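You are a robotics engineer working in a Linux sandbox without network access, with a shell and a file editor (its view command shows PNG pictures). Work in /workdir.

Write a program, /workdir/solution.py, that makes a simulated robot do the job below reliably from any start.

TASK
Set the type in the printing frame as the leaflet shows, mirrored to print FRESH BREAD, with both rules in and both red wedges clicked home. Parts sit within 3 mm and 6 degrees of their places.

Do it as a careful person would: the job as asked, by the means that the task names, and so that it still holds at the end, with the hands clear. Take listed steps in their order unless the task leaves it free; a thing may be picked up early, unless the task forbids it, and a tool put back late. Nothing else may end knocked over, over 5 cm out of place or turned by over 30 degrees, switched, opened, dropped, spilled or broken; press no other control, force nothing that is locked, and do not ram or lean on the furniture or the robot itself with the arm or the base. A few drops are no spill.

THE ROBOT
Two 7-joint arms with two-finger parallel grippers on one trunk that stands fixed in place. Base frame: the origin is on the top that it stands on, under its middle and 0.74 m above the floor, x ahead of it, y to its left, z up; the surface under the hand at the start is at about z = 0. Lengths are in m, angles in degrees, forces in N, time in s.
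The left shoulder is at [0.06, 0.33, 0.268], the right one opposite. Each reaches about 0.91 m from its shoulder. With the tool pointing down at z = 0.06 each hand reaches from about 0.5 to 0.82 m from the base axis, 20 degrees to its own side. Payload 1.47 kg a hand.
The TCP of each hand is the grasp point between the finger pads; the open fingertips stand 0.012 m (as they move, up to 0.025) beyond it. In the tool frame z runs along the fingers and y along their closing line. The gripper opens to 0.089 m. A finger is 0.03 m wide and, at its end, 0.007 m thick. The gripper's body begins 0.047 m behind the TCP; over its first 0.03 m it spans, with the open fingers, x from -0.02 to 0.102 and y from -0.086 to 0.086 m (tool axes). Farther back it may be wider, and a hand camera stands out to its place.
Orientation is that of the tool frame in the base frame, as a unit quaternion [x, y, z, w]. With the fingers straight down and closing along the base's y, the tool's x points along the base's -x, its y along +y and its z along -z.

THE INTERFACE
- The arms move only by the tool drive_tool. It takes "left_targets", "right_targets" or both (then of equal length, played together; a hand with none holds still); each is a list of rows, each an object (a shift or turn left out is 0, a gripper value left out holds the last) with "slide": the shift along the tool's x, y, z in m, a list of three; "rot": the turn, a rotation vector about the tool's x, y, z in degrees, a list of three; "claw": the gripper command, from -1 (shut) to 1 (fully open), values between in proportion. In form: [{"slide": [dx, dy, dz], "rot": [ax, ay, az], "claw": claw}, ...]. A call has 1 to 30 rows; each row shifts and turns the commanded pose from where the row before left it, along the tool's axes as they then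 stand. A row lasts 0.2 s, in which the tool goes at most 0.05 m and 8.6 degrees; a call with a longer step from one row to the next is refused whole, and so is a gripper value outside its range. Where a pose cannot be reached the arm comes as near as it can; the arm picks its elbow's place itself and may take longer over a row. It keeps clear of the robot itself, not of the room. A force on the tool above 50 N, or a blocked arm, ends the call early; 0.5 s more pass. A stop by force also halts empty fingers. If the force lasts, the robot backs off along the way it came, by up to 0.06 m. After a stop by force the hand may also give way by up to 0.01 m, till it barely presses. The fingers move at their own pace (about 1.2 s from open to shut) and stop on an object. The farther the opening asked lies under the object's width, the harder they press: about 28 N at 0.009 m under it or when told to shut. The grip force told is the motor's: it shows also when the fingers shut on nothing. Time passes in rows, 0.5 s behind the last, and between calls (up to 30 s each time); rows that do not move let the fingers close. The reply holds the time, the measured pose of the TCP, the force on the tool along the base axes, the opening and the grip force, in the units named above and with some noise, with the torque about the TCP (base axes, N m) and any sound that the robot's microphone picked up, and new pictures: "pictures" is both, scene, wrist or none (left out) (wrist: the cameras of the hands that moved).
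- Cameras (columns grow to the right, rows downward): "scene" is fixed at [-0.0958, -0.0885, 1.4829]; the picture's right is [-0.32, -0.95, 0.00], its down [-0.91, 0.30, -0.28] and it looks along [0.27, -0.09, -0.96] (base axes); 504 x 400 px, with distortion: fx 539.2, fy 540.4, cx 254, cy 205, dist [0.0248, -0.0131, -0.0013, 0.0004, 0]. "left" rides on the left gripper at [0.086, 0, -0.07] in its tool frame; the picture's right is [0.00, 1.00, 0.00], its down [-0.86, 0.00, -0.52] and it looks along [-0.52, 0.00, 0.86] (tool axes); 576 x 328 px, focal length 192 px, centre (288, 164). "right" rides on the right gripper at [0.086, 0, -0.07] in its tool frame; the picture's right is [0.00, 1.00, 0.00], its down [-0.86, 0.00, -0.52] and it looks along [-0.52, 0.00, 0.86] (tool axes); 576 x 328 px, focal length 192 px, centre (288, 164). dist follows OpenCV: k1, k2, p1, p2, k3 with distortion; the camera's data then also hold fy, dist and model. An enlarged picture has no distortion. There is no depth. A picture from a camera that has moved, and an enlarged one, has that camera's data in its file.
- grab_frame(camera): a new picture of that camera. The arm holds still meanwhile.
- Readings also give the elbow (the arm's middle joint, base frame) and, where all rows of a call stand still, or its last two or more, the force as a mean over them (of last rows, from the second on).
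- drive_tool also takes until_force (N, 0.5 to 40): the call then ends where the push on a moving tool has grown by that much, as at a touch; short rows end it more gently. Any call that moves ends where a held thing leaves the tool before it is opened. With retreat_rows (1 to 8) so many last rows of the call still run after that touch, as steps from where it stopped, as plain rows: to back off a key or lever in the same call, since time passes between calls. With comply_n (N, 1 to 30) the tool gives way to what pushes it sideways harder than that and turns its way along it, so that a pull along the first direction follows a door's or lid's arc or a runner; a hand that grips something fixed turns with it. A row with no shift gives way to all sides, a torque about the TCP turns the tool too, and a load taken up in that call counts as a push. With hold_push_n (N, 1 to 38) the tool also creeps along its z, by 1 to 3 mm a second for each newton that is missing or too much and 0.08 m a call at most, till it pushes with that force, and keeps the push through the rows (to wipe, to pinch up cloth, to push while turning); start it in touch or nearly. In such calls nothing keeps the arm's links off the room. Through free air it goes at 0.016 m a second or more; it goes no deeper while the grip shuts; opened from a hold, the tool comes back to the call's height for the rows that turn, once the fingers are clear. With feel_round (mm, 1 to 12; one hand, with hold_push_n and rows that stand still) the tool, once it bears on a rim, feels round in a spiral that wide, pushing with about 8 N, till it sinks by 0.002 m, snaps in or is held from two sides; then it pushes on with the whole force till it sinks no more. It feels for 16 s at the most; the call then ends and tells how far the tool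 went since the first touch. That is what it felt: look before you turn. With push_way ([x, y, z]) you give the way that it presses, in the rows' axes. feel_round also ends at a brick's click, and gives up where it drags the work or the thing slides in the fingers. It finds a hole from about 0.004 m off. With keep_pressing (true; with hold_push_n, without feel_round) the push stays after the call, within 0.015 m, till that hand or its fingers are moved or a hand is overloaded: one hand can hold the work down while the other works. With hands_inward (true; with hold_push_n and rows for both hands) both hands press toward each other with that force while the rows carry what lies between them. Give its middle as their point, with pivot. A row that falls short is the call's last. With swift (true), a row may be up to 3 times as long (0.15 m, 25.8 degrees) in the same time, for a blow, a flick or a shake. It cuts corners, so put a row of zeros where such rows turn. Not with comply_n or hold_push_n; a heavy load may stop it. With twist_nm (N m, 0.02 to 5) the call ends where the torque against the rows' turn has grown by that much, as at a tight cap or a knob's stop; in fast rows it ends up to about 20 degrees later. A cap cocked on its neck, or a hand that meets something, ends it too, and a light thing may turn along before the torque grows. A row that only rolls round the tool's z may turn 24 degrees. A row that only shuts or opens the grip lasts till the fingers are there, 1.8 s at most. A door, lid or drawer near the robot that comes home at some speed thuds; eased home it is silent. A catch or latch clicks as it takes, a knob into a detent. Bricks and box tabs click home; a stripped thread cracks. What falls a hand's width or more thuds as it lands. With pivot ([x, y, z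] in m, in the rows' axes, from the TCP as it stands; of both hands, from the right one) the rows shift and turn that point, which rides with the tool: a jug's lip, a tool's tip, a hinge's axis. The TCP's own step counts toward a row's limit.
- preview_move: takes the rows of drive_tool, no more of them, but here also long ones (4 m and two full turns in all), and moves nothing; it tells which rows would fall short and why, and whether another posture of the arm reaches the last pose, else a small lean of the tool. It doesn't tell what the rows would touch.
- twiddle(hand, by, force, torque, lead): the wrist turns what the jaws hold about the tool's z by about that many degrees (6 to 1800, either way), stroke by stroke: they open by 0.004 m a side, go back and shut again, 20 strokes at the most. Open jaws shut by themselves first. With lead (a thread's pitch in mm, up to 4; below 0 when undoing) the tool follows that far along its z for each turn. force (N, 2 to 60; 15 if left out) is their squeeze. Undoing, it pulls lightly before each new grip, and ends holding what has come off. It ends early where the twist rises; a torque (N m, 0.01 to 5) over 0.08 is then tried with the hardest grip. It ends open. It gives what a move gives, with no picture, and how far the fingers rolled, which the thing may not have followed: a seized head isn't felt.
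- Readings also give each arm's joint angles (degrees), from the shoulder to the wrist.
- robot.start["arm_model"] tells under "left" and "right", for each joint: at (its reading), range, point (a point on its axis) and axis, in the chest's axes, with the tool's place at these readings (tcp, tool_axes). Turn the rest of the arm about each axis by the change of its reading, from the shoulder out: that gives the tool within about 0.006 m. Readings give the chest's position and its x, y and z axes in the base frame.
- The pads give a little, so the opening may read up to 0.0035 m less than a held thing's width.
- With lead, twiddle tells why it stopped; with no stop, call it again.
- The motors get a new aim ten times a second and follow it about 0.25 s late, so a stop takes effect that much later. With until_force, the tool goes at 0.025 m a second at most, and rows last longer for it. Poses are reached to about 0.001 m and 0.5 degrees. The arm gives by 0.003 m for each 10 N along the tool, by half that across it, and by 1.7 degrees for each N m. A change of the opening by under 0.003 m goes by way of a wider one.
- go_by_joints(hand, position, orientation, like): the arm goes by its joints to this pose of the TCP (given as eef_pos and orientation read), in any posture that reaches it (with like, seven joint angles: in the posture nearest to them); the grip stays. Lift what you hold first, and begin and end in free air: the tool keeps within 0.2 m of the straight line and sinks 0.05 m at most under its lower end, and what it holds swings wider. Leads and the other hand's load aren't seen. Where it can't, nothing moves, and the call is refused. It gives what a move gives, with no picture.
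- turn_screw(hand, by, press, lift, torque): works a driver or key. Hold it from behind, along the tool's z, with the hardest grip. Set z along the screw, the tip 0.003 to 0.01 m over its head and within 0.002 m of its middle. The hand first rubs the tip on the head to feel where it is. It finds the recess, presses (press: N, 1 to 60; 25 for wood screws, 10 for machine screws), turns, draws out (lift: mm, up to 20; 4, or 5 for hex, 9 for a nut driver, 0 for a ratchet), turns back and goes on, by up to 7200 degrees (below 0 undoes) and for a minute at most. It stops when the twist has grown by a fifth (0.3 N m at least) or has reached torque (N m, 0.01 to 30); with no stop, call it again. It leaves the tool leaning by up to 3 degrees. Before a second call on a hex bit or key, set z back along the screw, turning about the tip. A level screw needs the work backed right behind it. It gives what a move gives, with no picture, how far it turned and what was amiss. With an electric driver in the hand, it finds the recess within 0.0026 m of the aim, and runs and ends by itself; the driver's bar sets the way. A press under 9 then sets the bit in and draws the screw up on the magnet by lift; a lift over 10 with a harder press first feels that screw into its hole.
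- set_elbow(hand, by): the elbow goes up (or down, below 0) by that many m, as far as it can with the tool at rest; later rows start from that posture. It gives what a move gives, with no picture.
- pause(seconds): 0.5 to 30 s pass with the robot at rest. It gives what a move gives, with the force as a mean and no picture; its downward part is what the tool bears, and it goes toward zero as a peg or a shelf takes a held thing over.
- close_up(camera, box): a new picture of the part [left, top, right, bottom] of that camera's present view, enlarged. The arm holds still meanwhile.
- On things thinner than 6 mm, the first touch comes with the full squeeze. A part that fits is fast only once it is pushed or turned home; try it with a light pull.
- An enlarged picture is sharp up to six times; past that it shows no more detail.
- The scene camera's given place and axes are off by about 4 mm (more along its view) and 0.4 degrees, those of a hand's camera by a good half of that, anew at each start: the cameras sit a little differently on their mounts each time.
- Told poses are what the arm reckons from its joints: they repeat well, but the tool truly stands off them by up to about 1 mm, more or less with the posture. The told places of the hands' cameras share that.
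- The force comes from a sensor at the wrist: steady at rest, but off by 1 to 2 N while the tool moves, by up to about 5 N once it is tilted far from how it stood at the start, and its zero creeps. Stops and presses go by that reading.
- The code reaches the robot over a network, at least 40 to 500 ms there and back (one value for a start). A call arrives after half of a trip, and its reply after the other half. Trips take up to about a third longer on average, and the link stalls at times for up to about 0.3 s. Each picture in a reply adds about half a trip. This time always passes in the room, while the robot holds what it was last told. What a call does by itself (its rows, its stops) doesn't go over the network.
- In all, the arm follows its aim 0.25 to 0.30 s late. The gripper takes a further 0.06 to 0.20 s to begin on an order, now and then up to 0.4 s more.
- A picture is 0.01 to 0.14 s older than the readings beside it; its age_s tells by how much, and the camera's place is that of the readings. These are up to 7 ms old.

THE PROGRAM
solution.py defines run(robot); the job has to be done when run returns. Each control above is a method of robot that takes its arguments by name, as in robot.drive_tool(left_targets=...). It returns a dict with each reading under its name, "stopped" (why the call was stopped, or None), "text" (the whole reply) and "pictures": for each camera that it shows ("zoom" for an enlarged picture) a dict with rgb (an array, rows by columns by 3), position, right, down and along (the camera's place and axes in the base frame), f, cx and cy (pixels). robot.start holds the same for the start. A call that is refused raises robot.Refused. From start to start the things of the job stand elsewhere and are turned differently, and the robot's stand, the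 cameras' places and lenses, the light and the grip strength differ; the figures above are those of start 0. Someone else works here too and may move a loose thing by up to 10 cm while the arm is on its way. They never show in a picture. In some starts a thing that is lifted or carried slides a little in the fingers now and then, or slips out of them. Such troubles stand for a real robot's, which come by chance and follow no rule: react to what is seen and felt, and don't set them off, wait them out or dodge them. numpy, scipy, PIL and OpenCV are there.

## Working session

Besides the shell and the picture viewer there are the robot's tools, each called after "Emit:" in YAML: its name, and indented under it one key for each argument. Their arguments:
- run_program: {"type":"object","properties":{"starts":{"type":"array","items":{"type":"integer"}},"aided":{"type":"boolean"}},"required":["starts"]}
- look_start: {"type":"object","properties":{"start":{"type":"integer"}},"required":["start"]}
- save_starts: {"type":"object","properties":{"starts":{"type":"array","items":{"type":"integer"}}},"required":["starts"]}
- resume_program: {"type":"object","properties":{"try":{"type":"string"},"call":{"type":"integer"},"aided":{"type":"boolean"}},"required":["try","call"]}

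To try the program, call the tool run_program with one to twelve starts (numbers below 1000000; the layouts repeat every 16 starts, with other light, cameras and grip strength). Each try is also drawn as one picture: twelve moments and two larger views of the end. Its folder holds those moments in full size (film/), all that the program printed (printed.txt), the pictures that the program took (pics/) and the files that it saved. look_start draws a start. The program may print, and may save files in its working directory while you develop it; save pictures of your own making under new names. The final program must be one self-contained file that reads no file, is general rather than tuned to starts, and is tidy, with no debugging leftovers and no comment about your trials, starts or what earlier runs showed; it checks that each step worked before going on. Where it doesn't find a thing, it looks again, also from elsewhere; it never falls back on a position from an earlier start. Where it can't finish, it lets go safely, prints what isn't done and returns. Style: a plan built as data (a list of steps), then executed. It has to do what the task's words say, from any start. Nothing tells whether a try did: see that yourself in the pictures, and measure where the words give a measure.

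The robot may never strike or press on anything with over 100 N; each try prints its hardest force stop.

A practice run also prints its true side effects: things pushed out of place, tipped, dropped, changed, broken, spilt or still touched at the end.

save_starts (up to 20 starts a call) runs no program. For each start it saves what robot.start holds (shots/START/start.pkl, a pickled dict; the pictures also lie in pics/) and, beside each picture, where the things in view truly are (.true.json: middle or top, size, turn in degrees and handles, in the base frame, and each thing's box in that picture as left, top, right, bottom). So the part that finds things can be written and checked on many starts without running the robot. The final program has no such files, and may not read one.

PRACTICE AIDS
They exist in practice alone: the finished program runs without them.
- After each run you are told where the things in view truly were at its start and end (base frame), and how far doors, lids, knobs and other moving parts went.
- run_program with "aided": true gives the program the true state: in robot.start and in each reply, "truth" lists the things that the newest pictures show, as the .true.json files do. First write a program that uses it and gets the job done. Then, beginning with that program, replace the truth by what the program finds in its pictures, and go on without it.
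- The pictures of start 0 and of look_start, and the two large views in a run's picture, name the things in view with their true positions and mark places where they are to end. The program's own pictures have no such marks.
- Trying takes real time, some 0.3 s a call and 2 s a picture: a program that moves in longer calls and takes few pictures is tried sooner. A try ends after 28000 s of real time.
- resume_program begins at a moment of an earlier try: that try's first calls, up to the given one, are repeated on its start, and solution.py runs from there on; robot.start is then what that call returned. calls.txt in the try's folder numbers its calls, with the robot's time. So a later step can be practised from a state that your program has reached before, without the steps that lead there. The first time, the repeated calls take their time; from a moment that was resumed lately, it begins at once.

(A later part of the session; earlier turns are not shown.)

View /tmp/a.png

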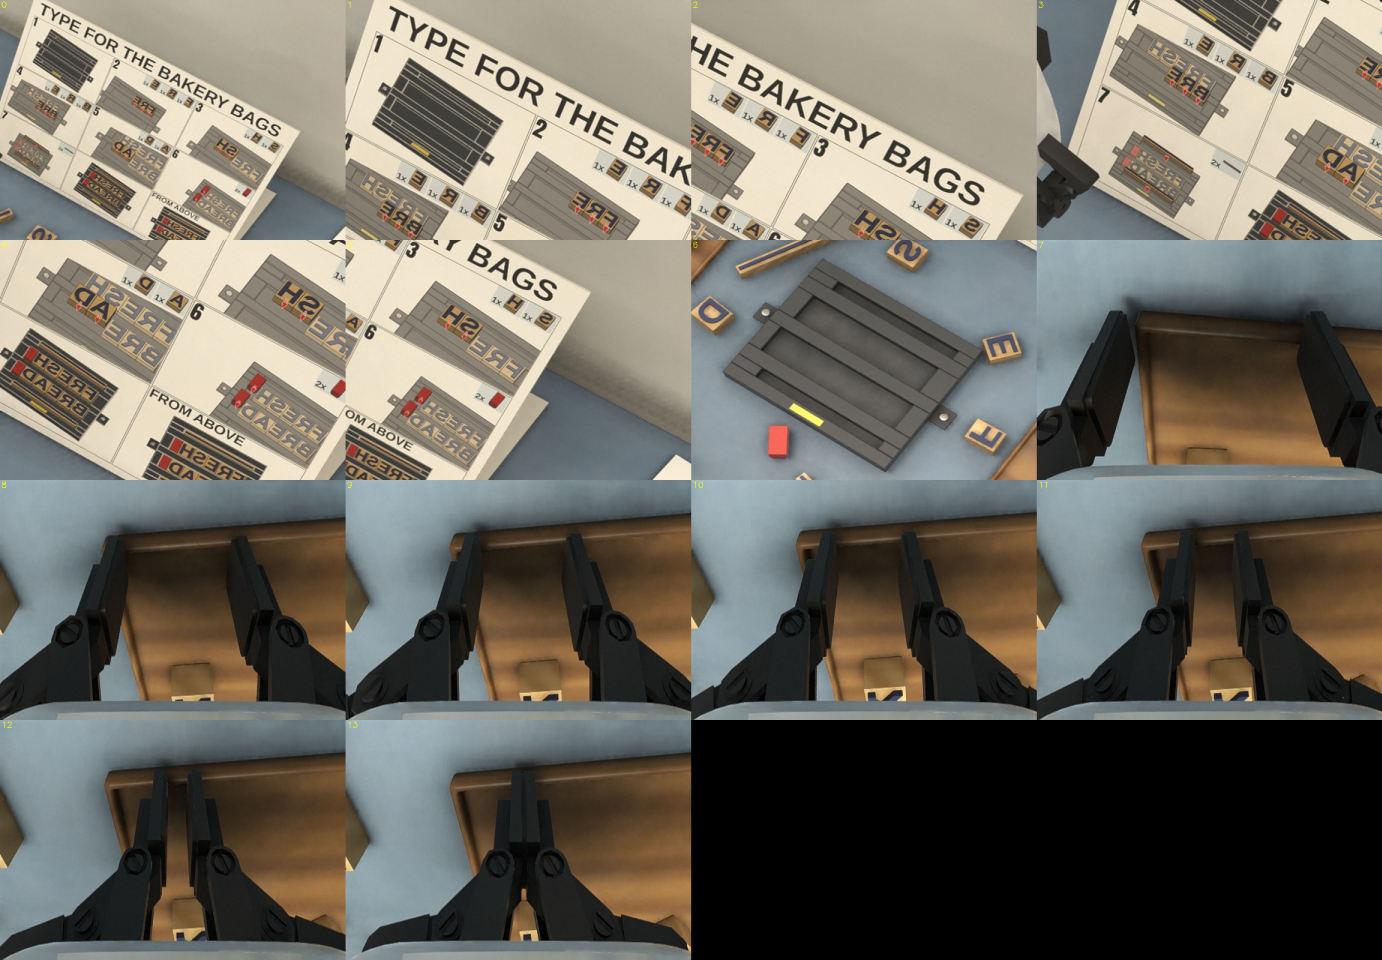

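Emit:
run_program:
  starts: [160,161,162,163,164,165,166,167,169,170,171,175]

```text
start 160: the program ran to its end; ended at 833 s after 521 calls; force stops 0; side effects: none; picture: runs/025_start160/film.png
truly, at the start (base frame, m): letter f block middle [0.442, -0.507, 0.016], turned -84.0 degrees; letter r block middle [0.434, -0.594, 0.016], turned -112.0 degrees; letter e block middle [0.182, -0.511, 0.012], turned 30.0 degrees; letter s block middle [0.381, -0.049, 0.012], turned -71.0 degrees; letter h block middle [0.401, -0.713, 0.012], turned 143.0 degrees; letter b block middle [0.235, -0.379, 0.012], turned 166.0 degrees; letter r block middle [0.459, -0.452, 0.016], turned 77.0 degrees; letter e block middle [0.562, 0.123, 0.012], turned -136.0 degrees; letter a block middle [0.338, 0.131, 0.016], turned -49.0 degrees; letter d block middle [0.115, 0.099, 0.012], turned -110.0 degrees; line rule middle [0.187, -0.081, 0.012], turned 37.0 degrees; line rule middle [0.409, -0.343, 0.012], turned 25.0 degrees; locking wedge middle [0.117, -0.517, 0.011], turned 129.0 degrees; locking wedge middle [0.423, 0.158, 0.015], turned 42.0 degrees; letter k block middle [0.355, 0.053, 0.016], turned -88.0 degrees; type tray middle [0.355, 0.125, 0.006], turned -90.0 degrees
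truly, at the end (base frame, m): letter f block middle [0.337, -0.269, 0.02], turned -90.0 degrees; letter r block middle [0.283, -0.24, 0.02], turned -90.0 degrees; letter e block middle [0.283, -0.21, 0.02], turned -90.0 degrees; letter s block middle [0.337, -0.18, 0.02], turned -90.0 degrees; letter h block middle [0.337, -0.15, 0.02], turned -90.0 degrees; letter b block middle [0.283, -0.271, 0.02], turned -90.0 degrees; letter r block middle [0.337, -0.24, 0.02], turned -90.0 degrees; letter e block middle [0.337, -0.209, 0.02], turned -90.0 degrees; letter a block middle [0.283, -0.179, 0.02], turned -90.0 degrees; letter d block middle [0.283, -0.147, 0.02], turned -90.0 degrees; line rule middle [0.38, -0.206, 0.02], turned 90.0 degrees; line rule middle [0.24, -0.205, 0.02], turned 90.0 degrees; locking wedge middle [0.283, -0.12, 0.019], turned -90.0 degrees; locking wedge middle [0.337, -0.124, 0.019], turned 90.0 degrees; type tray middle [0.355, -0.525, 0.006], turned -90.0 degrees; letter p block middle [0.356, -0.453, 0.016], turned -173.0 degrees
Trouble with the F in the far row: the F is no longer where it was.
Trouble with the wedge in the near row: the right hand falls short of the wedge.
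Trouble with the wedge in the near row: the right hand falls short of the wedge.
FRESH BREAD is set and locked.

start 161: the program ran to its end; ended at 746 s after 585 calls; force stops 0; side effects: none; picture: runs/025_start161/film.png
truly, at the start (base frame, m): letter f block middle [0.282, -0.174, 0.016], turned 6.0 degrees; letter r block middle [0.388, -0.096, 0.016], turned -56.0 degrees; letter e block middle [0.091, -0.215, 0.012], turned -79.0 degrees; letter s block middle [0.236, 0.473, 0.016], turned 41.0 degrees; letter h block middle [0.063, -0.082, 0.012], turned 158.0 degrees; letter b block middle [0.324, -0.381, 0.012], turned -49.0 degrees; letter r block middle [0.339, -0.266, 0.016], turned -22.0 degrees; letter e block middle [0.113, 0.452, 0.012], turned -14.0 degrees; letter a block middle [0.386, 0.421, 0.016], turned 59.0 degrees; letter d block middle [0.401, 0.562, 0.016], turned -56.0 degrees; line rule middle [0.395, 0.144, 0.012], turned -104.0 degrees; line rule middle [0.38, 0.01, 0.012], turned 3.0 degrees; locking wedge middle [0.515, -0.059, 0.011], turned 72.0 degrees; locking wedge middle [0.398, 0.514, 0.015], turned -88.0 degrees; leaflet middle [0.593, 0.223, 0.133], turned -86.0 degrees; letter k block middle [0.32, 0.42, 0.016], turned -84.0 degrees
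truly, at the end (base frame, m): letter f block middle [0.287, 0.081, 0.02], turned -90.0 degrees; letter r block middle [0.287, 0.11, 0.02], turned -90.0 degrees; letter e block middle [0.233, 0.14, 0.02], turned -90.0 degrees; letter s block middle [0.287, 0.17, 0.02], turned -90.0 degrees; letter h block middle [0.287, 0.201, 0.02], turned -90.0 degrees; letter b block middle [0.233, 0.079, 0.02], turned -90.0 degrees; letter r block middle [0.234, 0.11, 0.02], turned -90.0 degrees; letter e block middle [0.288, 0.141, 0.02], turned -90.0 degrees; letter a block middle [0.233, 0.171, 0.02], turned -90.0 degrees; letter d block middle [0.233, 0.203, 0.02], turned -90.0 degrees; line rule middle [0.19, 0.144, 0.02], turned -90.0 degrees; line rule middle [0.33, 0.144, 0.02], turned 90.0 degrees; locking wedge middle [0.233, 0.23, 0.019], turned 90.0 degrees; locking wedge middle [0.287, 0.226, 0.019], turned 90.0 degrees; letter o block middle [0.232, 0.558, 0.016], turned -86.0 degrees; type tray middle [0.315, 0.492, 0.006], turned -86.0 degrees
Trouble with the R in the near row: the left hand was stopped on its way.
FRESH BREAD is set and locked.

start 162: the program ran to its end; ended at 690 s after 497 calls; force stops 0; side effects: none; picture: runs/025_start162/film.png
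truly, at the start (base frame, m): letter f block middle [0.442, -0.614, 0.016], turned -6.0 degrees; letter r block middle [0.295, -0.358, 0.012], turned 142.0 degrees; letter e block middle [0.446, -0.327, 0.012], turned 170.0 degrees; letter s block middle [0.133, -0.006, 0.012], turned 89.0 degrees; letter h block middle [0.521, -0.441, 0.012], turned 164.0 degrees; letter b block middle [0.306, -0.543, 0.016], turned -49.0 degrees; letter r block middle [0.516, -0.567, 0.015], turned -44.0 degrees; letter e block middle [0.291, 0.175, 0.016], turned 91.0 degrees; letter a block middle [0.291, 0.073, 0.016], turned -3.0 degrees; letter d block middle [0.191, 0.152, 0.016], turned 128.0 degrees; line rule middle [0.416, -0.034, 0.012], turned 2.0 degrees; line rule middle [0.475, -0.199, 0.012], turned -121.0 degrees; locking wedge middle [0.236, -0.365, 0.011], turned -87.0 degrees; locking wedge middle [0.079, 0.091, 0.011], turned 20.0 degrees; letter p block middle [0.355, -0.453, 0.016], turned -173.0 degrees; type tray middle [0.355, -0.525, 0.006], turned -90.0 degrees
truly, at the end (base frame, m): letter f block middle [0.338, -0.269, 0.02], turned -90.0 degrees; letter r block middle [0.338, -0.24, 0.02], turned -90.0 degrees; letter e block middle [0.337, -0.209, 0.02], turned -90.0 degrees; letter s block middle [0.337, -0.179, 0.02], turned -90.0 degrees; letter h block middle [0.337, -0.15, 0.02], turned -90.0 degrees; letter b block middle [0.283, -0.271, 0.02], turned -90.0 degrees; letter r block middle [0.283, -0.24, 0.02], turned -90.0 degrees; letter e block middle [0.283, -0.21, 0.02], turned -90.0 degrees; letter a block middle [0.283, -0.179, 0.02], turned -90.0 degrees; letter d block middle [0.283, -0.146, 0.02], turned -90.0 degrees; line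 rule middle [0.24, -0.206, 0.02], turned 90.0 degrees; line rule middle [0.38, -0.206, 0.02], turned -90.0 degrees; locking wedge middle [0.337, -0.124, 0.019], turned 90.0 degrees; locking wedge middle [0.283, -0.12, 0.019], turned 90.0 degrees; type tray middle [0.355, -0.525, 0.006], turned -90.0 degrees; letter p block middle [0.355, -0.453, 0.016], turned -173.0 degrees
FRESH BREAD is set and locked.

start 163: the program ran to its end; ended at 4018 s after 2825 calls; force stops 1, the hardest at 58 N; side effects: none; picture: runs/025_start163/film.png
truly, at the start (base frame, m): letter f block middle [0.313, 0.028, 0.012], turned -178.0 degrees; letter r block middle [0.39, -0.133, 0.016], turned 114.0 degrees; letter e block middle [0.418, 0.078, 0.012], turned 51.0 degrees; letter s block middle [0.464, 0.236, 0.012], turned 179.0 degrees; letter h block middle [0.097, -0.118, 0.012], turned -134.0 degrees; letter b block middle [0.47, -0.303, 0.012], turned -153.0 degrees; letter r block middle [0.265, -0.169, 0.016], turned -169.0 degrees; letter e block middle [0.433, 0.585, 0.016], turned 111.0 degrees; letter d block middle [0.272, 0.364, 0.012], turned -7.0 degrees; line rule middle [0.405, 0.339, 0.012], turned 153.0 degrees; line rule middle [0.142, 0.083, 0.012], turned 77.0 degrees; locking wedge middle [0.202, -0.279, 0.011], turned -74.0 degrees; locking wedge middle [0.182, 0.206, 0.011], turned -56.0 degrees; letter p block middle [0.355, -0.053, 0.016], turned -173.0 degrees; type tray middle [0.355, -0.125, 0.006], turned -90.0 degrees; letter k block middle [0.342, 0.462, 0.016], turned -87.0 degrees
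truly, at the end (base frame, m): letter f block middle [0.337, 0.131, 0.02], turned -90.0 degrees; letter r block middle [0.283, 0.161, 0.02], turned -90.0 degrees; letter e block middle [0.283, 0.191, 0.02], turned -90.0 degrees; letter s block middle [0.336, 0.221, 0.02], turned -90.0 degrees; letter h block middle [0.337, 0.251, 0.02], turned -90.0 degrees; letter b block middle [0.283, 0.129, 0.02], turned -90.0 degrees; letter r block middle [0.337, 0.161, 0.02], turned -90.0 degrees; letter e block middle [0.336, 0.191, 0.02], turned -90.0 degrees; letter a block middle [0.283, 0.222, 0.02], turned -90.0 degrees; letter d block middle [0.283, 0.254, 0.02], turned -90.0 degrees; line rule middle [0.38, 0.194, 0.02], turned 90.0 degrees; line rule middle [0.239, 0.195, 0.02], turned 90.0 degrees; locking wedge middle [0.283, 0.281, 0.019], turned -90.0 degrees; locking wedge middle [0.337, 0.276, 0.019], turned -90.0 degrees; letter o block middle [0.26, 0.604, 0.016], turned -89.0 degrees; type tray middle [0.34, 0.534, 0.006], turned -89.0 degrees
Trouble with the H in the far row: the H slipped out of the fingers.
Trouble with the rule in the far slot: the rule slipped out of the fingers.
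Trouble with the rule in the far slot: the rule is no longer where it was.
Trouble with the rule in the far slot: the rule is no longer where it was.
Trouble with the rule in the far slot: the rule is no longer where it was.
Trouble with the rule in the far slot: the rule is no longer where it was.
Trouble with the rule in the far slot: the rule is no longer where it was.
Trouble with the rule in the far slot: the rule is no longer where it was.
Trouble with the rule in the far slot: the rule is no longer where it was.
Trouble with the rule in the far slot: the rule is no longer where it was.
Trouble with the rule in the far slot: the rule is no longer where it was.
Trouble with the rule in the far slot: the rule is no longer where it was.
Trouble with the rule in the far slot: the rule is no longer where it was.
Trouble with the rule in the far slot: the rule sits too deep in the fingers.
FRESH BREAD is set and locked.

start 164: the program ran to its end; ended at 895 s after 526 calls; force stops 0; side effects: none; picture: runs/025_start164/film.png
truly, at the start (base frame, m): letter f block middle [0.307, -0.39, 0.016], turned 120.0 degrees; letter r block middle [0.381, -0.402, 0.016], turned 153.0 degrees; letter e block middle [0.125, -0.193, 0.012], turned -3.0 degrees; letter s block middle [0.154, 0.071, 0.012], turned 35.0 degrees; letter h block middle [0.351, -0.162, 0.012], turned -19.0 degrees; letter b block middle [0.331, -0.505, 0.012], turned 150.0 degrees; letter r block middle [0.422, -0.32, 0.016], turned 114.0 degrees; letter e block middle [0.305, 0.351, 0.016], turned 107.0 degrees; letter a block middle [0.371, 0.343, 0.016], turned -173.0 degrees; letter d block middle [0.482, 0.075, 0.012], turned -161.0 degrees; line rule middle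 [0.46, -0.066, 0.012], turned -73.0 degrees; line rule middle [0.11, -0.088, 0.012], turned -21.0 degrees; locking wedge middle [0.519, -0.262, 0.011], turned -168.0 degrees; locking wedge middle [0.134, 0.131, 0.011], turned -171.0 degrees; leaflet middle [0.64, -0.007, 0.133], turned -87.0 degrees; type tray middle [0.355, -0.325, 0.006], turned -90.0 degrees
truly, at the end (base frame, m): letter f block middle [0.337, -0.069, 0.02], turned -90.0 degrees; letter r block middle [0.282, -0.04, 0.02], turned -90.0 degrees; letter e block middle [0.284, -0.01, 0.02], turned -90.0 degrees; letter s block middle [0.337, 0.02, 0.02], turned -90.0 degrees; letter h block middle [0.337, 0.05, 0.02], turned -90.0 degrees; letter b block middle [0.283, -0.071, 0.02], turned -90.0 degrees; letter r block middle [0.337, -0.04, 0.02], turned -90.0 degrees; letter e block middle [0.336, -0.009, 0.02], turned -90.0 degrees; letter a block middle [0.283, 0.021, 0.02], turned -90.0 degrees; letter d block middle [0.283, 0.055, 0.02], turned -90.0 degrees; line rule middle [0.379, -0.006, 0.02], turned -90.0 degrees; line rule middle [0.24, -0.007, 0.02], turned 90.0 degrees; locking wedge middle [0.283, 0.08, 0.019], turned -90.0 degrees; locking wedge middle [0.337, 0.076, 0.019], turned -90.0 degrees; type tray middle [0.264, 0.328, 0.006], turned -85.0 degrees; type tray middle [0.355, -0.325, 0.006], turned -90.0 degrees
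FRESH BREAD is set and locked.

start 165: the program ran to its end; ended at 671 s after 553 calls; force stops 0; side effects: none; picture: runs/025_start165/film.png
truly, at the start (base frame, m): letter r block middle [0.048, -0.479, 0.012], turned -2.0 degrees; letter e block middle [0.418, -0.113, 0.012], turned -41.0 degrees; letter s block middle [0.456, 0.19, 0.012], turned -4.0 degrees; letter h block middle [0.341, -0.371, 0.016], turned -140.0 degrees; letter b block middle [0.239, -0.368, 0.016], turned 32.0 degrees; letter r block middle [0.226, -0.456, 0.016], turned 125.0 degrees; letter e block middle [0.242, 0.245, 0.016], turned -107.0 degrees; letter d block middle [0.431, -0.016, 0.012], turned 17.0 degrees; line rule middle [0.204, 0.114, 0.012], turned -11.0 degrees; line rule middle [0.294, -0.213, 0.012], turned 3.0 degrees; locking wedge middle [0.259, -0.306, 0.015], turned 119.0 degrees; locking wedge middle [0.014, 0.209, 0.011], turned -152.0 degrees; leaflet middle [0.6, -0.126, 0.133], turned -93.0 degrees; letter p block middle [0.311, -0.29, 0.016], turned -172.0 degrees; type tray middle [0.313, -0.362, 0.006], turned -88.0 degrees; letter k block middle [0.312, 0.229, 0.016], turned -92.0 degrees
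truly, at the end (base frame, m): letter f block middle [0.287, -0.119, 0.02], turned -90.0 degrees; letter r block middle [0.233, -0.09, 0.02], turned -90.0 degrees; letter e block middle [0.288, -0.059, 0.02], turned -90.0 degrees; letter s block middle [0.287, -0.03, 0.02], turned -90.0 degrees; letter h block middle [0.286, 0.001, 0.02], turned -90.0 degrees; letter b block middle [0.232, -0.121, 0.02], turned -90.0 degrees; letter r block middle [0.287, -0.09, 0.02], turned -90.0 degrees; letter e block middle [0.234, -0.06, 0.02], turned -90.0 degrees; letter a block middle [0.233, -0.029, 0.02], turned -90.0 degrees; letter d block middle [0.232, 0.004, 0.02], turned -90.0 degrees; line rule middle [0.191, -0.056, 0.02], turned -90.0 degrees; line rule middle [0.33, -0.055, 0.02], turned 90.0 degrees; locking wedge middle [0.287, 0.026, 0.019], turned 90.0 degrees; locking wedge middle [0.233, 0.03, 0.019], turned 90.0 degrees; type tray middle [0.313, -0.362, 0.006], turned -88.0 degrees
Trouble with the wedge in the far row: the right hand falls short of the wedge.
FRESH BREAD is set and locked.

start 166: the program ran to its end; ended at 734 s after 535 calls; force stops 0; side effects: none; picture: runs/025_start166/film.png
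truly, at the start (base frame, m): letter f block middle [0.223, -0.198, 0.012], turned 35.0 degrees; letter r block middle [0.314, -0.56, 0.012], turned 38.0 degrees; letter e block middle [0.522, -0.384, 0.015], turned -103.0 degrees; letter s block middle [0.535, 0.253, 0.012], turned -42.0 degrees; letter b block middle [0.499, -0.172, 0.012], turned 72.0 degrees; letter r block middle [0.299, -0.434, 0.016], turned 128.0 degrees; letter e block middle [0.399, 0.302, 0.016], turned 164.0 degrees; letter a block middle [0.326, 0.398, 0.016], turned 43.0 degrees; letter d block middle [0.22, 0.257, 0.016], turned -34.0 degrees; line rule middle [0.439, 0.121, 0.012], turned -174.0 degrees; line rule middle [0.117, -0.043, 0.012], turned 125.0 degrees; locking wedge middle [0.449, -0.42, 0.015], turned 76.0 degrees; locking wedge middle [0.427, 0.045, 0.011], turned -180.0 degrees; leaflet middle [0.665, -0.039, 0.133], turned -89.0 degrees; letter p block middle [0.355, -0.303, 0.016], turned -173.0 degrees; type tray middle [0.355, -0.375, 0.006], turned -90.0 degrees
truly, at the end (base frame, m): letter f block middle [0.337, -0.119, 0.02], turned -90.0 degrees; letter r block middle [0.283, -0.09, 0.02], turned -90.0 degrees; letter e block middle [0.283, -0.06, 0.02], turned -90.0 degrees; letter s block middle [0.337, -0.029, 0.02], turned -90.0 degrees; letter h block middle [0.337, 0.0, 0.02], turned -90.0 degrees; letter b block middle [0.283, -0.121, 0.02], turned -90.0 degrees; letter r block middle [0.336, -0.09, 0.02], turned -90.0 degrees; letter e block middle [0.337, -0.059, 0.02], turned -90.0 degrees; letter a block middle [0.283, -0.029, 0.02], turned -90.0 degrees; letter d block middle [0.283, 0.004, 0.02], turned -90.0 degrees; line rule middle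 [0.38, -0.056, 0.02], turned 90.0 degrees; line rule middle [0.241, -0.056, 0.02], turned -90.0 degrees; locking wedge middle [0.283, 0.031, 0.019], turned 90.0 degrees; locking wedge middle [0.337, 0.026, 0.019], turned 90.0 degrees; type tray middle [0.355, -0.375, 0.006], turned -90.0 degrees; type tray middle [0.307, 0.314, 0.006], turned -78.0 degrees
Trouble with the rule in the far slot: the rule slipped out of the fingers.
FRESH BREAD is set and locked.

start 167: the program ran to its end; ended at 783 s after 625 calls; force stops 0; side effects: none; picture: runs/025_start167/film.png
truly, at the start (base frame, m): letter f block middle [0.42, -0.403, 0.016], turned -3.0 degrees; letter r block middle [0.324, -0.301, 0.016], turned -66.0 degrees; letter e block middle [0.123, -0.235, 0.012], turned -64.0 degrees; letter s block middle [0.448, 0.142, 0.012], turned -51.0 degrees; letter h block middle [0.455, -0.09, 0.012], turned 9.0 degrees; letter b block middle [0.262, -0.309, 0.016], turned 15.0 degrees; letter r block middle [0.111, -0.054, 0.012], turned -63.0 degrees; letter e block middle [0.405, 0.413, 0.016], turned 47.0 degrees; letter a block middle [0.166, 0.317, 0.012], turned 157.0 degrees; letter d block middle [0.077, 0.176, 0.012], turned 167.0 degrees; line rule middle [0.226, 0.159, 0.012], turned 3.0 degrees; line rule middle [0.323, -0.166, 0.012], turned -174.0 degrees; locking wedge middle [0.431, -0.492, 0.011], turned -24.0 degrees; locking wedge middle [0.489, -0.007, 0.011], turned 154.0 degrees; type tray middle [0.362, -0.318, 0.006], turned -90.0 degrees; printed proof pad middle [0.64, -0.42, 0.003], turned -95.0 degrees
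truly, at the end (base frame, m): letter f block middle [0.336, -0.069, 0.02], turned -90.0 degrees; letter r block middle [0.337, -0.04, 0.02], turned -90.0 degrees; letter e block middle [0.283, -0.01, 0.02], turned -90.0 degrees; letter s block middle [0.338, 0.02, 0.02], turned -90.0 degrees; letter h block middle [0.337, 0.05, 0.02], turned -90.0 degrees; letter b block middle [0.283, -0.071, 0.02], turned -90.0 degrees; letter r block middle [0.283, -0.04, 0.02], turned -90.0 degrees; letter e block middle [0.336, -0.009, 0.02], turned -90.0 degrees; letter a block middle [0.283, 0.021, 0.02], turned -90.0 degrees; letter d block middle [0.284, 0.053, 0.02], turned -90.0 degrees; line rule middle [0.24, -0.006, 0.02], turned -90.0 degrees; line rule middle [0.379, -0.006, 0.02], turned -90.0 degrees; locking wedge middle [0.337, 0.076, 0.019], turned 90.0 degrees; locking wedge middle [0.283, 0.081, 0.019], turned 90.0 degrees; letter o block middle [0.289, 0.433, 0.016], turned -85.0 degrees; type tray middle [0.373, 0.368, 0.006], turned -85.0 degrees
Trouble with the B in the near row: the B is no longer where it was.
Trouble with the D in the near row: the left hand falls short of the D.
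FRESH BREAD is set and locked.

start 169: the program ran to its end; ended at 728 s after 548 calls; force stops 0; side effects: none; picture: runs/025_start169/film.png
truly, at the start (base frame, m): letter f block middle [0.293, -0.389, 0.016], turned -111.0 degrees; letter r block middle [0.474, -0.338, 0.012], turned 100.0 degrees; letter s block middle [0.402, 0.303, 0.016], turned -145.0 degrees; letter h block middle [0.375, -0.398, 0.016], turned -115.0 degrees; letter b block middle [0.376, -0.286, 0.016], turned -5.0 degrees; letter r block middle [0.229, -0.387, 0.016], turned -6.0 degrees; letter e block middle [0.329, 0.439, 0.012], turned -180.0 degrees; letter a block middle [0.088, 0.047, 0.012], turned 82.0 degrees; letter d block middle [0.241, 0.465, 0.012], turned -54.0 degrees; line rule middle [0.327, 0.09, 0.012], turned -19.0 degrees; line rule middle [0.431, -0.14, 0.012], turned 71.0 degrees; locking wedge middle [0.331, -0.546, 0.011], turned 175.0 degrees; locking wedge middle [0.451, -0.007, 0.011], turned 23.0 degrees; leaflet middle [0.589, -0.089, 0.133], turned -90.0 degrees; letter k block middle [0.305, 0.203, 0.016], turned -88.0 degrees; letter p block middle [0.305, -0.303, 0.016], turned -173.0 degrees
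truly, at the end (base frame, m): letter f block middle [0.286, -0.119, 0.02], turned -90.0 degrees; letter r block middle [0.233, -0.09, 0.02], turned -90.0 degrees; letter e block middle [0.234, -0.06, 0.02], turned -90.0 degrees; letter s block middle [0.288, -0.03, 0.02], turned -90.0 degrees; letter h block middle [0.287, 0.001, 0.02], turned -89.0 degrees; letter b block middle [0.233, -0.121, 0.02], turned -90.0 degrees; letter r block middle [0.287, -0.09, 0.02], turned -90.0 degrees; letter e block middle [0.287, -0.06, 0.02], turned -90.0 degrees; letter a block middle [0.233, -0.029, 0.02], turned -90.0 degrees; letter d block middle [0.233, 0.003, 0.02], turned -90.0 degrees; line rule middle [0.19, -0.056, 0.02], turned 90.0 degrees; line rule middle [0.33, -0.056, 0.02], turned 90.0 degrees; locking wedge middle [0.287, 0.026, 0.019], turned -90.0 degrees; locking wedge middle [0.233, 0.03, 0.019], turned 90.0 degrees; type tray middle [0.305, -0.375, 0.006], turned -90.0 degrees; letter p block middle [0.305, -0.303, 0.016], turned -173.0 degrees
FRESH BREAD is set and locked.

start 170: the program ran to its end; ended at 673 s after 554 calls; force stops 0; side effects: none; picture: runs/025_start170/film.png
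truly, at the start (base frame, m): letter f block middle [0.521, 0.026, 0.012], turned 112.0 degrees; letter r block middle [0.424, -0.158, 0.016], turned 16.0 degrees; letter e block middle [0.456, -0.039, 0.012], turned -73.0 degrees; letter s block middle [0.478, 0.091, 0.012], turned -59.0 degrees; letter h block middle [0.103, -0.154, 0.012], turned 138.0 degrees; letter b block middle [0.425, -0.428, 0.012], turned 68.0 degrees; letter r block middle [0.299, -0.401, 0.012], turned -53.0 degrees; letter e block middle [0.455, 0.527, 0.016], turned 108.0 degrees; letter a block middle [0.468, 0.199, 0.012], turned 128.0 degrees; letter d block middle [0.176, 0.301, 0.012], turned 23.0 degrees; line rule middle [0.336, 0.284, 0.012], turned -11.0 degrees; line rule middle [0.293, -0.069, 0.012], turned 9.0 degrees; locking wedge middle [0.272, -0.176, 0.015], turned 58.0 degrees; locking wedge middle [0.272, 0.429, 0.015], turned -160.0 degrees; letter p block middle [0.355, -0.153, 0.016], turned -173.0 degrees; type tray middle [0.355, -0.225, 0.006], turned -90.0 degrees
truly, at the end (base frame, m): letter f block middle [0.337, 0.031, 0.02], turned -90.0 degrees; letter r block middle [0.337, 0.061, 0.02], turned -90.0 degrees; letter e block middle [0.337, 0.091, 0.02], turned -90.0 degrees; letter s block middle [0.337, 0.12, 0.02], turned -90.0 degrees; letter h block middle [0.336, 0.151, 0.02], turned -90.0 degrees; letter b block middle [0.283, 0.029, 0.02], turned -90.0 degrees; letter r block middle [0.284, 0.06, 0.02], turned -90.0 degrees; letter e block middle [0.282, 0.09, 0.02], turned -90.0 degrees; letter a block middle [0.283, 0.122, 0.02], turned -90.0 degrees; letter d block middle [0.283, 0.154, 0.02], turned -90.0 degrees; line rule middle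 [0.24, 0.095, 0.02], turned -90.0 degrees; line rule middle [0.38, 0.094, 0.02], turned 90.0 degrees; locking wedge middle [0.337, 0.176, 0.019], turned 90.0 degrees; locking wedge middle [0.283, 0.181, 0.019], turned 90.0 degrees; letter o block middle [0.286, 0.525, 0.016], turned -83.0 degrees; type tray middle [0.372, 0.463, 0.006], turned -83.0 degrees
FRESH BREAD is set and locked.

start 171: the program ran to its end; ended at 748 s after 649 calls; force stops 0; side effects: none; picture: runs/025_start171/film.png
truly, at the start (base frame, m): letter f block middle [0.308, -0.737, 0.012], turned -39.0 degrees; letter r block middle [0.534, -0.452, 0.012], turned -135.0 degrees; letter e block middle [0.436, -0.462, 0.012], turned -46.0 degrees; letter s block middle [0.445, 0.169, 0.016], turned -170.0 degrees; letter b block middle [0.219, -0.639, 0.016], turned -35.0 degrees; letter r block middle [0.162, -0.496, 0.016], turned -100.0 degrees; letter e block middle [0.294, 0.079, 0.016], turned 14.0 degrees; letter d block middle [0.413, 0.108, 0.016], turned 21.0 degrees; line rule middle [0.344, -0.055, 0.012], turned 1.0 degrees; line rule middle [0.341, -0.363, 0.012], turned -6.0 degrees; locking wedge middle [0.28, -0.504, 0.015], turned -173.0 degrees; locking wedge middle [0.392, 0.293, 0.015], turned 69.0 degrees; letter k block middle [0.353, 0.107, 0.016], turned -70.0 degrees; leaflet middle [0.629, -0.175, 0.133], turned -94.0 degrees; type tray middle [0.33, 0.175, 0.006], turned -72.0 degrees; type tray middle [0.224, -0.551, 0.006], turned -97.0 degrees
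truly, at the end (base frame, m): letter f block middle [0.337, -0.269, 0.02], turned -90.0 degrees; letter r block middle [0.283, -0.24, 0.02], turned -90.0 degrees; letter e block middle [0.283, -0.209, 0.02], turned -90.0 degrees; letter s block middle [0.337, -0.18, 0.02], turned -90.0 degrees; letter h block middle [0.337, -0.15, 0.02], turned -90.0 degrees; letter b block middle [0.283, -0.271, 0.02], turned -90.0 degrees; letter r block middle [0.337, -0.24, 0.02], turned -90.0 degrees; letter e block middle [0.337, -0.209, 0.02], turned -90.0 degrees; letter a block middle [0.283, -0.178, 0.02], turned -90.0 degrees; letter d block middle [0.283, -0.146, 0.02], turned -90.0 degrees; line rule middle [0.24, -0.206, 0.02], turned 90.0 degrees; line rule middle [0.38, -0.205, 0.02], turned 90.0 degrees; locking wedge middle [0.337, -0.124, 0.019], turned -90.0 degrees; locking wedge middle [0.283, -0.119, 0.019], turned -90.0 degrees; type tray middle [0.224, -0.551, 0.006], turned -97.0 degrees; letter p block middle [0.233, -0.479, 0.016], turned 179.0 degrees
Trouble with the F in the far row: the F is no longer where it was.
Trouble with the wedge in the far row: the wedge is no longer where it was.
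FRESH BREAD is set and locked.

start 175: the program ran to its end; ended at 995 s after 583 calls; force stops 0; side effects: none; picture: runs/025_start175/film.png
truly, at the start (base frame, m): letter f block middle [0.081, -0.541, 0.012], turned 84.0 degrees; letter r block middle [0.405, -0.244, 0.012], turned 103.0 degrees; letter e block middle [0.313, -0.608, 0.012], turned -73.0 degrees; letter s block middle [0.415, -0.014, 0.012], turned -87.0 degrees; letter h block middle [0.006, -0.435, 0.012], turned 50.0 degrees; letter b block middle [0.203, -0.619, 0.012], turned 28.0 degrees; letter r block middle [0.425, -0.339, 0.015], turned 86.0 degrees; letter e block middle [0.338, 0.301, 0.016], turned -139.0 degrees; letter a block middle [0.216, 0.413, 0.012], turned 103.0 degrees; letter d block middle [0.038, 0.093, 0.012], turned 107.0 degrees; line rule middle [0.044, -0.16, 0.012], turned -74.0 degrees; line rule middle [0.379, -0.124, 0.012], turned -56.0 degrees; locking wedge middle [0.308, -0.508, 0.015], turned 81.0 degrees; locking wedge middle [0.417, 0.211, 0.011], turned -173.0 degrees; leaflet middle [0.561, -0.096, 0.133], turned -91.0 degrees; letter k block middle [0.255, 0.153, 0.016], turned -88.0 degrees
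truly, at the end (base frame, m): letter f block middle [0.237, -0.169, 0.02], turned -90.0 degrees; letter r block middle [0.237, -0.14, 0.02], turned -90.0 degrees; letter e block middle [0.237, -0.109, 0.02], turned -90.0 degrees; letter s block middle [0.237, -0.08, 0.02], turned -90.0 degrees; letter h block middle [0.237, -0.05, 0.02], turned -90.0 degrees; letter b block middle [0.183, -0.171, 0.02], turned -90.0 degrees; letter r block middle [0.183, -0.14, 0.02], turned -90.0 degrees; letter e block middle [0.183, -0.11, 0.02], turned -90.0 degrees; letter a block middle [0.183, -0.079, 0.02], turned -90.0 degrees; letter d block middle [0.183, -0.045, 0.02], turned -90.0 degrees; line rule middle [0.14, -0.105, 0.02], turned -90.0 degrees; line rule middle [0.28, -0.105, 0.02], turned -90.0 degrees; locking wedge middle [0.183, -0.02, 0.019], turned -90.0 degrees; locking wedge middle [0.237, -0.024, 0.019], turned 90.0 degrees; type tray middle [0.255, -0.425, 0.006], turned -90.0 degrees; letter p block middle [0.255, -0.353, 0.016], turned -173.0 degrees
Trouble with the S in the far row: the S is no longer where it was.
FRESH BREAD is set and locked.
```

```bash
cd /workdir; ls; ls runs | tail -15; wc -l dev/p*.py dev/all.py solution.py
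```

```text
dev
pics
runs
shots
solution.py
start0
024_start152
024_start157
024_start159
025_start160
025_start161
025_start162
025_start163
025_start164
025_start165
025_start166
025_start167
025_start169
025_start170
025_start171
025_start175
    42 dev/p0_head.py
    36 dev/p1_glyphs.py
   194 dev/p2_geom.py
   546 dev/p3_vision.py
   161 dev/p4_arm.py
   121 dev/p5_table.py
   645 dev/p6_job.py
    52 dev/p7_plan.py
  1797 dev/all.py
  1909 solution.py
  5503 total
```

```bash
cd /workdir; d=$(ls -d runs/025_*163*); echo $d; ls $d; cut -c1-230 $d/log.txt | grep -v "identify.*None" | grep -n "^## " | head -120
```

```text
runs/025_start163
calls.txt
dump.pkl
film
film.png
log.txt
pics
printed.txt
solution.py
117:## Trouble with the H in the far row: the H slipped out of the fingers.
274:## Trouble with the rule in the far slot: the rule slipped out of the fingers.
313:## Trouble with the rule in the far slot: the rule is no longer where it was.
318:## Trouble with the rule in the far slot: the rule is no longer where it was.
324:## Trouble with the rule in the far slot: the rule is no longer where it was.
329:## Trouble with the rule in the far slot: the rule is no longer where it was.
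335:## Trouble with the rule in the far slot: the rule is no longer where it was.
340:## Trouble with the rule in the far slot: the rule is no longer where it was.
375:## Trouble with the rule in the far slot: the rule is no longer where it was.
407:## Trouble with the rule in the far slot: the rule is no longer where it was.
412:## Trouble with the rule in the far slot: the rule is no longer where it was.
443:## Trouble with the rule in the far slot: the rule is no longer where it was.
448:## Trouble with the rule in the far slot: the rule is no longer where it was.
475:## Trouble with the rule in the far slot: the rule sits too deep in the fingers.
558:## FRESH BREAD is set and locked.
```

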